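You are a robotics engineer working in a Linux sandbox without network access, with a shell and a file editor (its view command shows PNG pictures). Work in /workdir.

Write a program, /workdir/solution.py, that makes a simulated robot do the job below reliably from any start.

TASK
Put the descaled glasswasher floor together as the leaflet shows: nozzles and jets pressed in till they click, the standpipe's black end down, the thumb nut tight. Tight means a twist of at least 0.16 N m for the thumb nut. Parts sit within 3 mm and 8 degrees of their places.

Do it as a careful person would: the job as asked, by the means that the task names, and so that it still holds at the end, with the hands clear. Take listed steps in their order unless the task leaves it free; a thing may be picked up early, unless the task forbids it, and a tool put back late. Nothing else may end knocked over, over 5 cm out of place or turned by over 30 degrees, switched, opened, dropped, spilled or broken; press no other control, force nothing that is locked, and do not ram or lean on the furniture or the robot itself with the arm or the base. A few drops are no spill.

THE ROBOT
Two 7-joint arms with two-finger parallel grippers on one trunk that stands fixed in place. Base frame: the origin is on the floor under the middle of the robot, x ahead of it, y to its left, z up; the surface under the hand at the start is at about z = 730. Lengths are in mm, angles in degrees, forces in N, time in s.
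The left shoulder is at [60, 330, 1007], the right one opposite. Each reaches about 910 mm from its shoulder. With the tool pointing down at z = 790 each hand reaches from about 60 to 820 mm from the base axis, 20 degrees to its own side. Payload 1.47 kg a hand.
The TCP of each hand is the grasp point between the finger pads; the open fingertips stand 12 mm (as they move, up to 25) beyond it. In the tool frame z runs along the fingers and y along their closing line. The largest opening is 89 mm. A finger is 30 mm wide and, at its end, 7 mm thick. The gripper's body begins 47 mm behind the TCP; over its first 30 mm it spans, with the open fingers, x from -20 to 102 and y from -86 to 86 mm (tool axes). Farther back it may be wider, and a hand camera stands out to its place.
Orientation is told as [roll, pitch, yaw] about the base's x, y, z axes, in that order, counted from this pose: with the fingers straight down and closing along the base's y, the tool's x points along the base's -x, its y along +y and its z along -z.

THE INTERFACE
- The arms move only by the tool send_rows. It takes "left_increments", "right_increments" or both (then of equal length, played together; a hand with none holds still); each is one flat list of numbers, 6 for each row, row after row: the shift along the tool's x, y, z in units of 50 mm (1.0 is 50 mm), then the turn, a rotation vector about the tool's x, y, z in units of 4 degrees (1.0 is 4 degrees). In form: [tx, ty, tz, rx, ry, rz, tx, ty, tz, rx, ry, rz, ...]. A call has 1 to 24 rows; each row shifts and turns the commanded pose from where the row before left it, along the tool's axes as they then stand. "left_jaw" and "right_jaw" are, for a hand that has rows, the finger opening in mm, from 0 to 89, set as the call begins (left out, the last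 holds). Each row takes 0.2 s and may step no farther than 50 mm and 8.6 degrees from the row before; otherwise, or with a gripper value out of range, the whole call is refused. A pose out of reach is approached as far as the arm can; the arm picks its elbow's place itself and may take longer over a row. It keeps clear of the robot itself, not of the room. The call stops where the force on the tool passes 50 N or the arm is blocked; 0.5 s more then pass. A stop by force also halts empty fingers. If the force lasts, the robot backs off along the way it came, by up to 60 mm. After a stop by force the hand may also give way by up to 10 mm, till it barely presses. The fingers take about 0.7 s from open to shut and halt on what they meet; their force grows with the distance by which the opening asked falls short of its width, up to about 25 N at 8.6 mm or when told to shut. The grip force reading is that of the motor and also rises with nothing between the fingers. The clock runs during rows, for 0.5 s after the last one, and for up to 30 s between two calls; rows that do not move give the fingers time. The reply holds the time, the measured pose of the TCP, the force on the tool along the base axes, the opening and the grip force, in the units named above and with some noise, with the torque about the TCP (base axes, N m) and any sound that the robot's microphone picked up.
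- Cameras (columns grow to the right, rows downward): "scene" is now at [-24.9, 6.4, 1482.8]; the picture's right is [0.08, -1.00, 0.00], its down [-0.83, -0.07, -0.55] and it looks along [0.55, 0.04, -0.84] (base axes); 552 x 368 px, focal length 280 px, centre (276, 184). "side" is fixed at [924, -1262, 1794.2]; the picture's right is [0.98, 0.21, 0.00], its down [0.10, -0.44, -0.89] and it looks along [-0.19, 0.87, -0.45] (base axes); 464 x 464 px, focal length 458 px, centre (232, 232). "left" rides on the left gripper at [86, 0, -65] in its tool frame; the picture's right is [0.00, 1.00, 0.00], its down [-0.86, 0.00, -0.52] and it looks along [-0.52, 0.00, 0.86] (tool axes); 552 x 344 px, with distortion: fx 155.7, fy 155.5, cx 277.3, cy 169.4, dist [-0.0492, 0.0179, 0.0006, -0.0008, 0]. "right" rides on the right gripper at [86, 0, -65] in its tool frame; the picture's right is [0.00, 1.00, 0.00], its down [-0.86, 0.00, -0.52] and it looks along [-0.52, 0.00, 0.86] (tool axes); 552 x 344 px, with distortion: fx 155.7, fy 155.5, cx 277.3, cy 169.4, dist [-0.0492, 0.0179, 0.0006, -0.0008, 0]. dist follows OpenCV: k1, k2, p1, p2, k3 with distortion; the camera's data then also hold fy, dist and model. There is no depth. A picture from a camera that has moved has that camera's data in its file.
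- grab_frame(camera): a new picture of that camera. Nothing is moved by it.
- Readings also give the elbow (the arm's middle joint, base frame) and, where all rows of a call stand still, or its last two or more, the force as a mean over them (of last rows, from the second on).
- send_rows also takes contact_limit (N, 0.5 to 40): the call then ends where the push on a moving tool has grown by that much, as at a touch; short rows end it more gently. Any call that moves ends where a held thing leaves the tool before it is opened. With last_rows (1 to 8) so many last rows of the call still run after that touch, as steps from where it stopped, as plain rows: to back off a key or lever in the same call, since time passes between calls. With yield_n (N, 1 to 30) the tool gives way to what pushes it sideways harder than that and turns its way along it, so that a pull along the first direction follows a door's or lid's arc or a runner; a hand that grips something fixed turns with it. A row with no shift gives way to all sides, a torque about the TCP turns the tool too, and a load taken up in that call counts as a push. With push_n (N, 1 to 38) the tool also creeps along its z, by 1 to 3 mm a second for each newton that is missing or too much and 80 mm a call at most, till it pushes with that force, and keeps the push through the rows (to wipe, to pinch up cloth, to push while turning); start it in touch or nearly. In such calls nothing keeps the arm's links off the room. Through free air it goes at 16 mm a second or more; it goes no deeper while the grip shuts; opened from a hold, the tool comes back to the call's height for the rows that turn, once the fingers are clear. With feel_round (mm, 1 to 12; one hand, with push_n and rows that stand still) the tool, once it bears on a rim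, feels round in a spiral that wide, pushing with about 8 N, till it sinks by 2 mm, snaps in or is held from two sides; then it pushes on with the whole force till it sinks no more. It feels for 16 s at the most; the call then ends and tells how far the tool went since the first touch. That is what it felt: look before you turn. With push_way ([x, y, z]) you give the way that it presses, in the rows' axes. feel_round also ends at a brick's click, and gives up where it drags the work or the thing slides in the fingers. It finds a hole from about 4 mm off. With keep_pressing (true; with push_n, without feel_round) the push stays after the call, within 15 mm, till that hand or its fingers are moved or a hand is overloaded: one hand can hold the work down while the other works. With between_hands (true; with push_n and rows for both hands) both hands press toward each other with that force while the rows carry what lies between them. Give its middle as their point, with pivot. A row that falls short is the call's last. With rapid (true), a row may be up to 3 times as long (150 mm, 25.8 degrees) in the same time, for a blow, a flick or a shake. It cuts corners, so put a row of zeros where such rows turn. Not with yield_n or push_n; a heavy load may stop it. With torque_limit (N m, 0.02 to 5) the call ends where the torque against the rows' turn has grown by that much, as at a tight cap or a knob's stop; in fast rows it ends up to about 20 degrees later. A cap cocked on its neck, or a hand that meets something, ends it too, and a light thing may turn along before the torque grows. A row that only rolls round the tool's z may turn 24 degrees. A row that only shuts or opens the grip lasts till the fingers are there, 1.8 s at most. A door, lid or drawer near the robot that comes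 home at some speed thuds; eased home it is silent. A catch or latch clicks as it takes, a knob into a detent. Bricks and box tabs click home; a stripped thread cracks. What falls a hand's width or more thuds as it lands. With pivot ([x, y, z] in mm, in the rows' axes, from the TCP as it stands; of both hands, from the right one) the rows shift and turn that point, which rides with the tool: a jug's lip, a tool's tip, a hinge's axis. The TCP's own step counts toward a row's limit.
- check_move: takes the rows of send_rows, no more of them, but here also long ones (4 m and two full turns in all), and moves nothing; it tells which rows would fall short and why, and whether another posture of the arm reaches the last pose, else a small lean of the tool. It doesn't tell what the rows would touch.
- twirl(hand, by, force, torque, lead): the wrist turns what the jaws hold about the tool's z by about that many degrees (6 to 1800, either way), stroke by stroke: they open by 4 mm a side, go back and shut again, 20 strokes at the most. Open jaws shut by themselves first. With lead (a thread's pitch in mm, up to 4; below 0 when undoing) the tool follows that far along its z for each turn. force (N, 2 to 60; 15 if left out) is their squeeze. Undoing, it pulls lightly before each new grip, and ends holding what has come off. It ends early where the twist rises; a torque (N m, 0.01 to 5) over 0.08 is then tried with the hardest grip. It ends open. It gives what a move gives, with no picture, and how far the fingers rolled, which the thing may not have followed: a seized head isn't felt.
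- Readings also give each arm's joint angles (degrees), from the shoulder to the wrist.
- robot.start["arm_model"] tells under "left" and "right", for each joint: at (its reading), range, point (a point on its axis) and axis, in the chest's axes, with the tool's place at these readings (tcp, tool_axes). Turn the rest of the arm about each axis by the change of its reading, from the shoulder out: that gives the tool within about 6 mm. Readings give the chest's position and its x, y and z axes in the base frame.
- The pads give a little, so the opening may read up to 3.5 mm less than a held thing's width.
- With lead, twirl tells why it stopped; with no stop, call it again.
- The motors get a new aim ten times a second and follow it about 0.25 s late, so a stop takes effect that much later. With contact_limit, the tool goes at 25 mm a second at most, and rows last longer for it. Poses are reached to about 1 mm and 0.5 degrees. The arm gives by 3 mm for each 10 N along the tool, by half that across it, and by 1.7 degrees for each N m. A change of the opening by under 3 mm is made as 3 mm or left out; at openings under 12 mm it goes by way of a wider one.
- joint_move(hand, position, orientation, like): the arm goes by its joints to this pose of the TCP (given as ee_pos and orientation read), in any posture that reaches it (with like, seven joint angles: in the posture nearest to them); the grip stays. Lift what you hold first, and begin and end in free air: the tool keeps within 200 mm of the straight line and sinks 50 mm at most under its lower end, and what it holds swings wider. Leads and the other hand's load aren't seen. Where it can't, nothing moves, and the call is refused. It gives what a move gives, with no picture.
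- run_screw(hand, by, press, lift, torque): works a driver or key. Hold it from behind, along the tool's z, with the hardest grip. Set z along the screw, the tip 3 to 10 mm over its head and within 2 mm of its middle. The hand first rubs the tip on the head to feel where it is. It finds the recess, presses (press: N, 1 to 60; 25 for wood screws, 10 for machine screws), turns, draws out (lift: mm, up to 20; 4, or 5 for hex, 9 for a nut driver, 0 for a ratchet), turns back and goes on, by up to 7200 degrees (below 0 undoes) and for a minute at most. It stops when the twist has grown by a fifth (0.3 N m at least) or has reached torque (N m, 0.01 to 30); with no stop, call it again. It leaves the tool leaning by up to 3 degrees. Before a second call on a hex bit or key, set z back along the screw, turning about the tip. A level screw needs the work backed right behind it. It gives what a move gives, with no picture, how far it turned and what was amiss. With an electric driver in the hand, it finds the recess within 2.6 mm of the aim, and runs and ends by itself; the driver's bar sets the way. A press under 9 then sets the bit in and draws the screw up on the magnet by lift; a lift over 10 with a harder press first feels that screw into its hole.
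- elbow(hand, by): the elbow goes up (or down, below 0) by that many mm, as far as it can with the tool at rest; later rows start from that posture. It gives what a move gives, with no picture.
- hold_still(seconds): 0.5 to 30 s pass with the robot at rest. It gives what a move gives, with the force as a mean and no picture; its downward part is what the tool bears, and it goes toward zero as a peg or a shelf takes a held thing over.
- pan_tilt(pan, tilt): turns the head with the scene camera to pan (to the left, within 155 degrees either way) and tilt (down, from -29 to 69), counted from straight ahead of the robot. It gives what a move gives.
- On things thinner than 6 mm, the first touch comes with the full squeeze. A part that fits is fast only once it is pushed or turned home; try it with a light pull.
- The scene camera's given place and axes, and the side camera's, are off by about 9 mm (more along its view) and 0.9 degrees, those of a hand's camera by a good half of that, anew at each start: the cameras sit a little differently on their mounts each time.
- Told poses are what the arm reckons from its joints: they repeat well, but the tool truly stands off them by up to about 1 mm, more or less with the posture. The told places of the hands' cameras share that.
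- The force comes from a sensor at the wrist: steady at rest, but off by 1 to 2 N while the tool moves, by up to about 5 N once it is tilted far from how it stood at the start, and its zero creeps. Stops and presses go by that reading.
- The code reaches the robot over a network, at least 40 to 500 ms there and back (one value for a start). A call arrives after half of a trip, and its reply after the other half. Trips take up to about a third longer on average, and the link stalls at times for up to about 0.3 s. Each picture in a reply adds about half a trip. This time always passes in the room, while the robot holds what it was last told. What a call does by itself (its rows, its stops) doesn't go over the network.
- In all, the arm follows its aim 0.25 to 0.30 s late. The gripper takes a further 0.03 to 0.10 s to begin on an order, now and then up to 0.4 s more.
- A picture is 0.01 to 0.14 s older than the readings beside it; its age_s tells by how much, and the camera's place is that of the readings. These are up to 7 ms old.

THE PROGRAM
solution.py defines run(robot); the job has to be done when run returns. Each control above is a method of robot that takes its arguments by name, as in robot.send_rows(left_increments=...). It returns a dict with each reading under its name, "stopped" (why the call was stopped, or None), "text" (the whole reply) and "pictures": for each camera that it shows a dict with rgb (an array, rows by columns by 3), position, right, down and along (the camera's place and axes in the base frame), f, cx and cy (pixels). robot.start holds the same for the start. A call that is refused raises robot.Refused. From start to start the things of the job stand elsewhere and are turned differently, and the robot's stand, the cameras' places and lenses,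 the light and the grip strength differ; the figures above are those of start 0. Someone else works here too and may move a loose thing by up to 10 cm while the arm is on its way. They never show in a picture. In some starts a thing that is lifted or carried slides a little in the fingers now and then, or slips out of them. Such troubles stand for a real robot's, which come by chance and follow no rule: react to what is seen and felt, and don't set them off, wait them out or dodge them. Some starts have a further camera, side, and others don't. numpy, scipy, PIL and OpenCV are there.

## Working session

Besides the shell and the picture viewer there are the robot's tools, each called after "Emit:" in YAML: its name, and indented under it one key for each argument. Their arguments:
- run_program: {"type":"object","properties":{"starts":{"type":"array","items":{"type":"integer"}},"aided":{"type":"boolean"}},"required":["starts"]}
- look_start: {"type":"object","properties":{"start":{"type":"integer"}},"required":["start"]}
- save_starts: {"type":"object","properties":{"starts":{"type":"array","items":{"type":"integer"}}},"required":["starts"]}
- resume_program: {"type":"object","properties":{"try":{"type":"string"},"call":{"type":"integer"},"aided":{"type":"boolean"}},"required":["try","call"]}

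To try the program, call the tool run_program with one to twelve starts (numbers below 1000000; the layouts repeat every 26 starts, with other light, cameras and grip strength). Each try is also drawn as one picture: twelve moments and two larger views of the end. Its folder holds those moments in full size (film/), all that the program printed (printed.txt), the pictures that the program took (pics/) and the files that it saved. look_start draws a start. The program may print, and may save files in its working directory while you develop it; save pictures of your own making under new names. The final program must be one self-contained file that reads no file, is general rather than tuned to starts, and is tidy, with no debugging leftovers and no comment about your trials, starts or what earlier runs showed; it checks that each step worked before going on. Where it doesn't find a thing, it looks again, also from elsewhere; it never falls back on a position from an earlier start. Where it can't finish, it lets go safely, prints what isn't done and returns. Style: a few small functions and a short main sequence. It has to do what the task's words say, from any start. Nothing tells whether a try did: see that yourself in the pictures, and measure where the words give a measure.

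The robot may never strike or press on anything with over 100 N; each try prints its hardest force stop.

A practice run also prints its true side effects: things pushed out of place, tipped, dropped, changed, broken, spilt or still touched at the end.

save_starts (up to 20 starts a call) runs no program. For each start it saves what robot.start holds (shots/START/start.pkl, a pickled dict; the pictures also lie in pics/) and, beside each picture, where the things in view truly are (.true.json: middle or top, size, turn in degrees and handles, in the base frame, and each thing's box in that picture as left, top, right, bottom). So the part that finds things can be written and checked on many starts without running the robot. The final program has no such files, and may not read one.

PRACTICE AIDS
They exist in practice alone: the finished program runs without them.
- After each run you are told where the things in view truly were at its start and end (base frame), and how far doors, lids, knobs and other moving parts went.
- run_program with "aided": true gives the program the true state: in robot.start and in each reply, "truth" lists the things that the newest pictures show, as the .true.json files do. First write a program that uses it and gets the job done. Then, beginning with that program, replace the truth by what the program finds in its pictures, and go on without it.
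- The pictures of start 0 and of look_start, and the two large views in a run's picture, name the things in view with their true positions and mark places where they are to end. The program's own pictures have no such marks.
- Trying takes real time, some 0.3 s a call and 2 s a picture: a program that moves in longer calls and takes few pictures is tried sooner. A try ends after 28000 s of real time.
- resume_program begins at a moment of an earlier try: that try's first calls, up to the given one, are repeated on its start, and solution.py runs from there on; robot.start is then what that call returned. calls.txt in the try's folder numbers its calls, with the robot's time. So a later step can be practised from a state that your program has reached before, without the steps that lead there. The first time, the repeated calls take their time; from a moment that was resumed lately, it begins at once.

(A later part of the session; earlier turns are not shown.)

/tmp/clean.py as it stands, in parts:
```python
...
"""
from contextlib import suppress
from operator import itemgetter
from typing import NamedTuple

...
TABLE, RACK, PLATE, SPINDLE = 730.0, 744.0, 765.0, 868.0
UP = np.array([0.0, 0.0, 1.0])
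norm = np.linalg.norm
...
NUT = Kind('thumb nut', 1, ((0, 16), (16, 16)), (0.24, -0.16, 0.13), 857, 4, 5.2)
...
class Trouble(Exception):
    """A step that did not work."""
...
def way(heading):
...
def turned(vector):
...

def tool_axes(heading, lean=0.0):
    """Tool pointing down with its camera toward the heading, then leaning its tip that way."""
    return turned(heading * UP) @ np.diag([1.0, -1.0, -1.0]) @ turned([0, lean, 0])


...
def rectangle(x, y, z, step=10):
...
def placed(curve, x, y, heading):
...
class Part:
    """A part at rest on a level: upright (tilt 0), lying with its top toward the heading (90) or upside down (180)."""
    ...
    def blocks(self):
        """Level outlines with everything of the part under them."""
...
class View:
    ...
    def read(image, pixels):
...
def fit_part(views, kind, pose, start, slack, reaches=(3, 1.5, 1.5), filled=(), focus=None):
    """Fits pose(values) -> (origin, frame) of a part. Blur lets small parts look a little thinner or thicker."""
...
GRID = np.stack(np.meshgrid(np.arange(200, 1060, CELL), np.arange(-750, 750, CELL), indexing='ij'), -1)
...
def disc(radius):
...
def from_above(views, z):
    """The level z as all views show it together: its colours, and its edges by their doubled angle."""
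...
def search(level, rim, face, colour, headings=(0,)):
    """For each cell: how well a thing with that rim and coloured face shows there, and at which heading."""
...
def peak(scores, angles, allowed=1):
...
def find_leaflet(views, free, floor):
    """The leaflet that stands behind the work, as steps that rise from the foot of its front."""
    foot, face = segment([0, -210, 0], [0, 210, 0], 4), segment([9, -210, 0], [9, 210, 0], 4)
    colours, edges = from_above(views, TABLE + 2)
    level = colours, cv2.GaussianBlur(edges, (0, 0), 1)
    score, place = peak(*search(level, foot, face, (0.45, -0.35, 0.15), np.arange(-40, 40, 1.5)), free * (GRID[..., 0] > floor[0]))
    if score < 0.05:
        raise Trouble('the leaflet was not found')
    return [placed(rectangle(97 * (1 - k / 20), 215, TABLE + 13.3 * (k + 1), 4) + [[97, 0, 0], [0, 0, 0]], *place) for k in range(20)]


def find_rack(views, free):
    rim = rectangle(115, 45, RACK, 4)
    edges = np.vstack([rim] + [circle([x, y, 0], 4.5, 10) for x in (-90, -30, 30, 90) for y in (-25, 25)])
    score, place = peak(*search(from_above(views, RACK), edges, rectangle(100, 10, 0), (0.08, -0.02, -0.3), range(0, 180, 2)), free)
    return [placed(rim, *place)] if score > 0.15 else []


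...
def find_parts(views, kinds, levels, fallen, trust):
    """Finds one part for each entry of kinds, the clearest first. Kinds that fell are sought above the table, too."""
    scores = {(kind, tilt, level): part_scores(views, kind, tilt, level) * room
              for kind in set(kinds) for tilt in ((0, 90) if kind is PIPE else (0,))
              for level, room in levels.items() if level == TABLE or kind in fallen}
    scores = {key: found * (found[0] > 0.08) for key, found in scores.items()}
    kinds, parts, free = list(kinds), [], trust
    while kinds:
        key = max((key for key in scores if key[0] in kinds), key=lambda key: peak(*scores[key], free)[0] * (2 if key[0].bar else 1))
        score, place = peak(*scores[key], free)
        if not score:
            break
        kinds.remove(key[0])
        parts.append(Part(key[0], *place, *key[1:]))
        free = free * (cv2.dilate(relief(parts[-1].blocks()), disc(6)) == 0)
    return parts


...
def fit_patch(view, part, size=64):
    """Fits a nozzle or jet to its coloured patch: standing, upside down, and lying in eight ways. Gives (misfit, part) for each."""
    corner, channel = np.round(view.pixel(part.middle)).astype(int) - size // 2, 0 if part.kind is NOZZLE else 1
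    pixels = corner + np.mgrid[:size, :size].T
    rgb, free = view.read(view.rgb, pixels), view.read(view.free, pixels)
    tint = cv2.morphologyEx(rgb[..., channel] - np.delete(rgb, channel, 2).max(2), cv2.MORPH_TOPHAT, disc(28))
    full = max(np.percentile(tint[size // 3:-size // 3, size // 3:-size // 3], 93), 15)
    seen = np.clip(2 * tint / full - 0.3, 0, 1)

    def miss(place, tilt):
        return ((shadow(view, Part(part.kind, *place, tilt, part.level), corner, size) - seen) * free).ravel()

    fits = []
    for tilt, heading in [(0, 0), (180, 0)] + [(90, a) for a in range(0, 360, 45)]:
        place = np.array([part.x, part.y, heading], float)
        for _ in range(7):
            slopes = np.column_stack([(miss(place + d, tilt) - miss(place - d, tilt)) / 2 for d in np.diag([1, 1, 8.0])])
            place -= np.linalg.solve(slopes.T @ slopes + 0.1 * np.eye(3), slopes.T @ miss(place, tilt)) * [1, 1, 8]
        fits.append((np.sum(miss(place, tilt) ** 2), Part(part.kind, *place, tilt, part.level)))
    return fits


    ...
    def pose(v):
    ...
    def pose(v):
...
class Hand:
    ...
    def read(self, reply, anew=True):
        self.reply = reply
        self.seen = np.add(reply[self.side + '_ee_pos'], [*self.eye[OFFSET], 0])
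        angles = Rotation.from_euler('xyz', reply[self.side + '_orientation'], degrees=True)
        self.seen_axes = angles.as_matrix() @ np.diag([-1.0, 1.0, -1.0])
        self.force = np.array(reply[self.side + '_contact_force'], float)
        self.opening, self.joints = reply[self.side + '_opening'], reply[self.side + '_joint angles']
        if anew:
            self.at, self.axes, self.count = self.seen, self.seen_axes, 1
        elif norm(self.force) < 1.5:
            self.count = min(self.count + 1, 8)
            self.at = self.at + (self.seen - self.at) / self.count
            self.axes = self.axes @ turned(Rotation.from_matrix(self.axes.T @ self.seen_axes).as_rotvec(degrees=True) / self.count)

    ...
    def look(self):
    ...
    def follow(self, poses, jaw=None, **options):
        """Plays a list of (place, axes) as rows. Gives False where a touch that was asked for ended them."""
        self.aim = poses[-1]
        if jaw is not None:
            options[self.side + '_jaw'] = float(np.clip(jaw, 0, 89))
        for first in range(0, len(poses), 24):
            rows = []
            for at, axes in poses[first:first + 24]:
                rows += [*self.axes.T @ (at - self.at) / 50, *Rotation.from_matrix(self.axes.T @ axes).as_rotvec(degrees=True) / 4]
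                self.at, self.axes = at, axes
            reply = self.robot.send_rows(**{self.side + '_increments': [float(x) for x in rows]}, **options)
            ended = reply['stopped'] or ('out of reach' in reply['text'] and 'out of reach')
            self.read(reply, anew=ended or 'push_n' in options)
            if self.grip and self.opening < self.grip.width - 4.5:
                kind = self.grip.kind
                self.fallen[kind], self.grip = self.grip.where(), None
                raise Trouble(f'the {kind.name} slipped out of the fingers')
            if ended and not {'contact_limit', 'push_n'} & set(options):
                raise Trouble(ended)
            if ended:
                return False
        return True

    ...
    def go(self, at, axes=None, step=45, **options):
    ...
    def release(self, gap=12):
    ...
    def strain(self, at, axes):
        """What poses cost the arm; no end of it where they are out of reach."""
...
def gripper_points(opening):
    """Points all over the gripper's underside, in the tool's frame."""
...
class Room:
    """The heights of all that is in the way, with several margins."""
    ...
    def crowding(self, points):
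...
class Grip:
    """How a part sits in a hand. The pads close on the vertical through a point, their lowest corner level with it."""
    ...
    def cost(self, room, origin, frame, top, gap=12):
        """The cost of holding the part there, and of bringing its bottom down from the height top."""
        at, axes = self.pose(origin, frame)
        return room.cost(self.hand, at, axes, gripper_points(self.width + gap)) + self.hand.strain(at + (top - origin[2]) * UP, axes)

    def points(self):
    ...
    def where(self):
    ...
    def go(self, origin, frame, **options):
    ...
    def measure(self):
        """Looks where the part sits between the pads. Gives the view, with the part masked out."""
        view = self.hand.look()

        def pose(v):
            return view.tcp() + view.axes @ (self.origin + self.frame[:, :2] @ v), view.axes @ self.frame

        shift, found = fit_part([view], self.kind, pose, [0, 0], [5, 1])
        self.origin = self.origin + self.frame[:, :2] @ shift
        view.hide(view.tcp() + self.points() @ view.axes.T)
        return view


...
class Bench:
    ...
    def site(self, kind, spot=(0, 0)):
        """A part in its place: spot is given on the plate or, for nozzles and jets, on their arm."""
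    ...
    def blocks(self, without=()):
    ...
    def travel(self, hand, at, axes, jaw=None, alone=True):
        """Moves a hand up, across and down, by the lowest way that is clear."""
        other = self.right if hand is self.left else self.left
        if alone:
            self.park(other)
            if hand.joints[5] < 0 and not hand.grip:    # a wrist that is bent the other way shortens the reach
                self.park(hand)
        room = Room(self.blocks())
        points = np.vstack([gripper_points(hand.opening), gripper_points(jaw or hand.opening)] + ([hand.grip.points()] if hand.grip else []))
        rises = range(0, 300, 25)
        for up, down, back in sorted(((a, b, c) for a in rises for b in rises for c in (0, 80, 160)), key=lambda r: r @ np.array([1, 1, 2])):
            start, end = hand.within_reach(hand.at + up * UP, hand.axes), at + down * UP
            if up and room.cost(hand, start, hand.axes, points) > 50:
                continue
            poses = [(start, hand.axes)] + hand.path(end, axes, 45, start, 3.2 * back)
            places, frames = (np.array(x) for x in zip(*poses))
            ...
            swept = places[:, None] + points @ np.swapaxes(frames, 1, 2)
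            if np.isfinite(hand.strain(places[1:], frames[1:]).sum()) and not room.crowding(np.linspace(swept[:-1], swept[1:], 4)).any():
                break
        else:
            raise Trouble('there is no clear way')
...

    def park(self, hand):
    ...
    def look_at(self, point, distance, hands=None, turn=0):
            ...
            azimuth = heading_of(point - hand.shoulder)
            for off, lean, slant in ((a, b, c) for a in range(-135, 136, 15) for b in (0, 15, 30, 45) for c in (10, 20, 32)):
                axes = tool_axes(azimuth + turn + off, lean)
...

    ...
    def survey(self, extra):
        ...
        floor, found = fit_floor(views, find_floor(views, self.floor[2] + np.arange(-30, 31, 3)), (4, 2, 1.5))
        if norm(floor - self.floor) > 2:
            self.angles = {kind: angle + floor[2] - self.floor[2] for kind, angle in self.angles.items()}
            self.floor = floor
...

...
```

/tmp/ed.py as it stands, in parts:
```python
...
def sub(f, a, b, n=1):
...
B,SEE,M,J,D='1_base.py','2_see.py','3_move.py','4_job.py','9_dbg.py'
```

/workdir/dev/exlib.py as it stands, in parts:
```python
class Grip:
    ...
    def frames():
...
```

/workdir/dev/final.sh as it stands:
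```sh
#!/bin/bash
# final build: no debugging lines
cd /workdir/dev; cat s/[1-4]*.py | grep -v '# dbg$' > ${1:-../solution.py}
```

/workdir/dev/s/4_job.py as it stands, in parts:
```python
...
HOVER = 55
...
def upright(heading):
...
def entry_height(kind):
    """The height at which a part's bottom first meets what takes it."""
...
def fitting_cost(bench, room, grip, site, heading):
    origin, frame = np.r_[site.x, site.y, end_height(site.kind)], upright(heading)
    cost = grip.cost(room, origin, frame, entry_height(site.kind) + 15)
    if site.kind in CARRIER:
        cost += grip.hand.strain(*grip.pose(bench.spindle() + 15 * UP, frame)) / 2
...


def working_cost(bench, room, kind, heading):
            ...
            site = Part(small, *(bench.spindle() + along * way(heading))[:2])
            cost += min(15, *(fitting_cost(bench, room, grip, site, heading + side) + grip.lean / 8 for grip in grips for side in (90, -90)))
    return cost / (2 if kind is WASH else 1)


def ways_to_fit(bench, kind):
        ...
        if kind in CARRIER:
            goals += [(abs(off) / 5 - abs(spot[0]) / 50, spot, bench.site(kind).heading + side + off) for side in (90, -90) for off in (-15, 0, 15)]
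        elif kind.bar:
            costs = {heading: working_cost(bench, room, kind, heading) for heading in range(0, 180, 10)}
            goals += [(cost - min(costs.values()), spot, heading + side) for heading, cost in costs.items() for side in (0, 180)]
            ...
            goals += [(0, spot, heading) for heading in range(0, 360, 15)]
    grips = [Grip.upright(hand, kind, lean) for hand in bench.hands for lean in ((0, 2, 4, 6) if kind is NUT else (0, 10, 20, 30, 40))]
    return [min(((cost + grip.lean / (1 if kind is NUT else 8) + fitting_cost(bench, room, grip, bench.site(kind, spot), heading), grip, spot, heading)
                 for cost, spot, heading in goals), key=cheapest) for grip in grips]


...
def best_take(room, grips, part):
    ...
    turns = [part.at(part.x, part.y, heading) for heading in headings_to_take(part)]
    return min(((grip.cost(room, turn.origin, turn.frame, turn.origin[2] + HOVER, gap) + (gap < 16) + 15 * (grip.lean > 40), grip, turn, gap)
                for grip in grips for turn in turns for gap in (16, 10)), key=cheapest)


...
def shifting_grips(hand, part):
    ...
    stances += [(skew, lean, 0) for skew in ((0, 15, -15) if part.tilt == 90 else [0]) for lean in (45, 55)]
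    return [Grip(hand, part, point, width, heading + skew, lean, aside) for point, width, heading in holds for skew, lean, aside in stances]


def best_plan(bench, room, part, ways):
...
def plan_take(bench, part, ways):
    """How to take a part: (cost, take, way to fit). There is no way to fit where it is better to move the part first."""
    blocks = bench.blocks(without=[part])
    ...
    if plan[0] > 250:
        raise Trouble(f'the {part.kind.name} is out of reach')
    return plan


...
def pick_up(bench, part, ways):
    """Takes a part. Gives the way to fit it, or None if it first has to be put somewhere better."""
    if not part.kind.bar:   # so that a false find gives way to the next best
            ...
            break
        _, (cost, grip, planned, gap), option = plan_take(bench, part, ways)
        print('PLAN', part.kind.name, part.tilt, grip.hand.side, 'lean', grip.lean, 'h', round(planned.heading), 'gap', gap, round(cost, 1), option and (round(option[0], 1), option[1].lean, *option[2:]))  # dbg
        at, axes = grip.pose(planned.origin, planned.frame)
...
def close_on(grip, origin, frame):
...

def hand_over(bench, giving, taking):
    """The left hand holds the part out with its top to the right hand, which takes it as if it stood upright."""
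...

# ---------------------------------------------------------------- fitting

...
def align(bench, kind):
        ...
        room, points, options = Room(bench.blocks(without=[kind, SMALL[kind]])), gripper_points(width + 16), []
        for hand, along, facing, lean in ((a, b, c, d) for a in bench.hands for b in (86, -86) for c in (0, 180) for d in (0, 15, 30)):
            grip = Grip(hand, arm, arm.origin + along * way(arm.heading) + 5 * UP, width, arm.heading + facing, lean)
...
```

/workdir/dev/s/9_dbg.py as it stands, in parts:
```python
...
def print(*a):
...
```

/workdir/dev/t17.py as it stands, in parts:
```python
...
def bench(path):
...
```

```bash
cd /workdir/dev && python3 - <<'EOF'
from ed import *
sub(B,"from contextlib import suppress\n","from contextlib import suppress\nfrom itertools import product\n")
sub(SEE,"""    score, place = peak(*search(level, foot, face, (0.45, -0.35, 0.15), np.arange(-40, 40, 1.5)), free * (GRID[..., 0] > floor[0]))
""","""    behind = free * (GRID[..., 0] > floor[0])
    score, place = peak(*search(level, foot, face, (0.45, -0.35, 0.15), np.arange(-40, 40, 1.5)), behind)
""")
sub(SEE,"""    return [placed(rectangle(97 * (1 - k / 20), 215, TABLE + 13.3 * (k + 1), 4) + [[97, 0, 0], [0, 0, 0]], *place) for k in range(20)]
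""","""    steps = [rectangle(97 * (1 - k / 20), 215, TABLE + 13.3 * (k + 1), 4) for k in range(20)]
    return [placed(placed(step, 97, 0, 0), *place) for step in steps]
""")
sub(SEE,"""    score, place = peak(*search(from_above(views, RACK), edges, rectangle(100, 10, 0), (0.08, -0.02, -0.3), range(0, 180, 2)), free)
""","""    scores = search(from_above(views, RACK), edges, rectangle(100, 10, 0), (0.08, -0.02, -0.3), range(0, 180, 2))
    score, place = peak(*scores, free)
""")
sub(SEE,"""        key = max((key for key in scores if key[0] in kinds), key=lambda key: peak(*scores[key], free)[0] * (2 if key[0].bar else 1))
""","""        sought = [key for key in scores if key[0] in kinds]
        key = max(sought, key=lambda key: peak(*scores[key], free)[0] * (2 if key[0].bar else 1))
""")
sub(SEE,"Fits a nozzle or jet to its coloured patch: standing, upside down, and lying in eight ways. Gives (misfit, part) for each.","Fits a nozzle or jet to its coloured patch: standing, upside down and lying. Gives (misfit, part) for each way.")
sub(B,"""def tool_axes(heading, lean=0.0):""",'''def turn_between(axes, others):
    """The rotation vector, in the first axes, that leads to the others."""
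    return Rotation.from_matrix(axes.T @ others).as_rotvec(degrees=True)


def tool_axes(heading, lean=0.0):''')
sub(M,"turned(Rotation.from_matrix(self.axes.T @ self.seen_axes).as_rotvec(degrees=True) / self.count)","turned(turn_between(self.axes, self.seen_axes) / self.count)")
sub(M,"*Rotation.from_matrix(self.axes.T @ axes).as_rotvec(degrees=True) / 4]","*turn_between(self.axes, axes) / 4]")
sub(M,"""        return room.cost(self.hand, at, axes, gripper_points(self.width + gap)) + self.hand.strain(at + (top - origin[2]) * UP, axes)
""","""        above = at + (top - origin[2]) * UP
        return room.cost(self.hand, at, axes, gripper_points(self.width + gap)) + self.hand.strain(above, axes)
""")
sub(M,"""        points = np.vstack([gripper_points(hand.opening), gripper_points(jaw or hand.opening)] + ([hand.grip.points()] if hand.grip else []))
        rises = range(0, 300, 25)
        for up, down, back in sorted(((a, b, c) for a in rises for b in rises for c in (0, 80, 160)), key=lambda r: r @ np.array([1, 1, 2])):
""","""        load = [hand.grip.points()] if hand.grip else []
        points = np.vstack([gripper_points(hand.opening), gripper_points(jaw or hand.opening), *load])
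        rises = range(0, 300, 25)
        for up, down, back in sorted(product(rises, rises, (0, 80, 160)), key=lambda detour: np.dot(detour, [1, 1, 2])):
""")
sub(M,"""            if np.isfinite(hand.strain(places[1:], frames[1:]).sum()) and not room.crowding(np.linspace(swept[:-1], swept[1:], 4)).any():
""","""            reached = np.isfinite(hand.strain(places[1:], frames[1:])).all()
            if reached and not room.crowding(np.linspace(swept[:-1], swept[1:], 4)).any():
""")
sub(M,"in ((a, b, c) for a in range(-135, 136, 15) for b in (0, 15, 30, 45) for c in (10, 20, 32)):","in product(range(-135, 136, 15), (0, 15, 30, 45), (10, 20, 32)):")
sub(M,"""        shift, found = fit_part([view], self.kind, pose, [0, 0], [5, 1])
        print('  HELD', self.kind.name, shift, found)  # dbg""","""        shift, _ = fit_part([view], self.kind, pose, [0, 0], [5, 1])
        print('  HELD', self.kind.name, shift, _)  # dbg""")
sub(M,"""        if norm(floor - self.floor) > 2:
""","""        if found.max() < 0.3:
            raise Trouble('the floor plate was not found')
        if norm(floor - self.floor) > 2:
""")
sub(J,"""            cost += min(15, *(fitting_cost(bench, room, grip, site, heading + side) + grip.lean / 8 for grip in grips for side in (90, -90)))
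""","""            cost += min(15, *(fitting_cost(bench, room, grip, site, heading + side) for grip in grips for side in (90, -90)))
""")
sub(J,"""    cost = grip.cost(room, origin, frame, entry_height(site.kind) + 15)
""","""    cost = grip.cost(room, origin, frame, entry_height(site.kind) + 15) + grip.lean / (1 if site.kind is NUT else 8)
""")
sub(J,"""            goals += [(abs(off) / 5 - abs(spot[0]) / 50, spot, bench.site(kind).heading + side + off) for side in (90, -90) for off in (-15, 0, 15)]
""","""            goals += [(abs(off) / 5 - abs(spot[0]) / 50, spot, bench.site(kind).heading + side + off)
                      for side in (90, -90) for off in (-15, 0, 15)]
""")
sub(J,"""    grips = [Grip.upright(hand, kind, lean) for hand in bench.hands for lean in ((0, 2, 4, 6) if kind is NUT else (0, 10, 20, 30, 40))]
    return [min(((cost + grip.lean / (1 if kind is NUT else 8) + fitting_cost(bench, room, grip, bench.site(kind, spot), heading), grip, spot, heading)
""","""    leans = (0, 2, 4, 6) if kind is NUT else (0, 10, 20, 30, 40)
    grips = [Grip.upright(hand, kind, lean) for hand in bench.hands for lean in leans]
    return [min(((cost + fitting_cost(bench, room, grip, bench.site(kind, spot), heading), grip, spot, heading)
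""")
sub(J,"""    return min(((grip.cost(room, turn.origin, turn.frame, turn.origin[2] + HOVER, gap) + (gap < 16) + 15 * (grip.lean > 40), grip, turn, gap)
                for grip in grips for turn in turns for gap in (16, 10)), key=cheapest)
""","""    takes = []
    for grip, turn, gap in product(grips, turns, (16, 10)):
        cost = grip.cost(room, turn.origin, turn.frame, turn.origin[2] + HOVER, gap) + (gap < 16) + 15 * (grip.lean > 40)
        takes.append((cost, grip, turn, gap))
    return min(takes, key=cheapest)
""")
sub(J,"""    return [Grip(hand, part, point, width, heading + skew, lean, aside) for point, width, heading in holds for skew, lean, aside in stances]
""","""    return [Grip(hand, part, point, width, heading + skew, lean, aside)
            for point, width, heading in holds for skew, lean, aside in stances]
""")
sub(J,"        _, (cost, grip, planned, gap), option = plan_take(bench, part, ways)\n","        (_, grip, planned, gap), option = plan_take(bench, part, ways)\n")
sub(J,"round(cost, 1), option and","round(_, 1), option and")
sub(J,'''"""How to take a part: (cost, take, way to fit). There is no way to fit where it is better to move the part first."""''','''"""How to take a part and the way to fit it. There is no such way where it is better to move the part first."""''')
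sub(J,"""        raise Trouble(f'the {part.kind.name} is out of reach')
    return plan
""","""        raise Trouble(f'the {part.kind.name} is out of reach')
    return plan[1:]
""")
sub(J,'''"""Takes a part. Gives the way to fit it, or None if it first has to be put somewhere better."""''','''"""Takes a part. Gives the hand and the way to fit it, which is None if it first has to be put somewhere better."""''')
old=open('s/4_job.py').read(); a=old.index('def hand_over('); b=old.index('# ---------------------------------------------------------------- fitting')
new='''def meeting_place(bench, giving, offered, taking, feeling, frame):
    """Where over the table both hands can easily work on the part."""
    room, near = Room(bench.blocks()), giving.where()

    def cost(place):
        holding = giving.cost(room, place - 20 * UP, offered, place[2]) + taking.cost(room, place - 20 * UP, frame, place[2], 30)
        return 3 * holding + feeling.cost(room, place, frame, place[2] + 80) + place[2] / 30 + norm(place - near) / 150

    inside = GRID[::15, ::15][cv2.erode(bench.table, disc(90))[::15, ::15] > 0]
    return min((np.array([x, y, z]) for x, y in inside if abs(y) < 300 and x < 650 for z in range(830, 1050, 30)), key=cost)


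def hand_over(bench, giving, taking):
    """The left hand holds the part out with its top to the right hand, which feels for that top and takes it upright."""
    frame, part = turned([giving.tilt / 2, 0, 0]), Part(giving.kind, 0, 0)
    offered = frame @ (upright(-90) if giving.tilt == 90 else upright(90) @ giving.frame)
    axis, feeling = frame[:, 2], Grip(taking.hand, part, part.origin + (part.length + 1.2) * UP, 0, 0, 0)
    bench.travel(giving.hand, *giving.pose(meeting_place(bench, giving, offered, taking, feeling, frame), offered))
    origin = giving.where()
    print('HAND OVER', origin)  # dbg
    bench.travel(taking.hand, *feeling.pose(origin + 100 * axis, frame), jaw=0, alone=False)
    feeling.go(origin + 12 * axis, frame)
    if feeling.go(origin - 10 * axis, frame, step=1.5, contact_limit=2):
        raise Trouble(f'the {part.kind.name} sits askew in the fingers')
    giving.hand.read(taking.hand.reply, anew=False)
    print('  FELT', (feeling.where() - giving.where()) @ axis, giving.where() - origin)  # dbg
    origin = origin + (feeling.where() - giving.where()) @ axis * axis
    feeling.go(origin + 20 * axis, frame)
    taking.go(origin + 25 * axis, frame, jaw=taking.width + 24)
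    view = taking.hand.look()
    shift, _ = fit_part([view], part.kind, lambda v: (origin + frame[:, :2] @ v, frame), [0, 0], [5, 1.5], (4, 2, 1.5))
    print('  OFFERED', shift, _)  # dbg
    origin = origin + frame[:, :2] @ shift
    taking.go(origin, frame, step=6, contact_limit=5)
    close_on(taking, origin, frame)
    giving.hand.release(24)
    giving.hand.go(giving.hand.at - 60 * giving.hand.axes[:, 2])
    bench.park(giving.hand)


'''
open('s/4_job.py','w').write(old[:a]+new+old[b:])
sub(J,"in ((a, b, c, d) for a in bench.hands for b in (86, -86) for c in (0, 180) for d in (0, 15, 30)):","in product(bench.hands, (86, -86), (0, 180), (0, 15, 30)):")
EOF
./final.sh /tmp/clean.py; python3 lint.py /tmp/clean.py; python3 t17.py ../runs/039_start79/state0.pkl 2>&1 | tail -21 | cut -c1-120 > /tmp/new.txt; mv s s_new; mv s_037 s; python3 t17.py ../runs/039_start79/state0.pkl 2>&1 | tail -21 | cut -c1-120 > /tmp/old.txt; mv s s_037; mv s_new s; diff <(sed 's/ t .*//' /tmp/old.txt) <(sed 's/ t .*//' /tmp/new.txt) && echo same; tail -3 /tmp/new.txt; ./build.sh
```

```text
undefined set()
uncalled run
globals unused set()
attrs unused set()
1333 lines; longest [129, 129, 128, 128, 128, 128, 128, 128] 0
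same
jet (578,372) cost 10.7 minway 2.2 left lean 30 take 1.6 h75 gap16 fit 9.1 (112, 0) 395 t 0.0 0.1
washer (764,-424) cost 2.9 minway 2.6 right lean 10 take 0.0 h345 gap16 fit 2.9 (0, 0) 30 t 0.1 0.2
thumb nut (556,-332) cost 0.9 minway 0.0 right lean 0 take 0.0 h0 gap16 fit 0.9 (0, 0) 30 t 0.1 0.1
```

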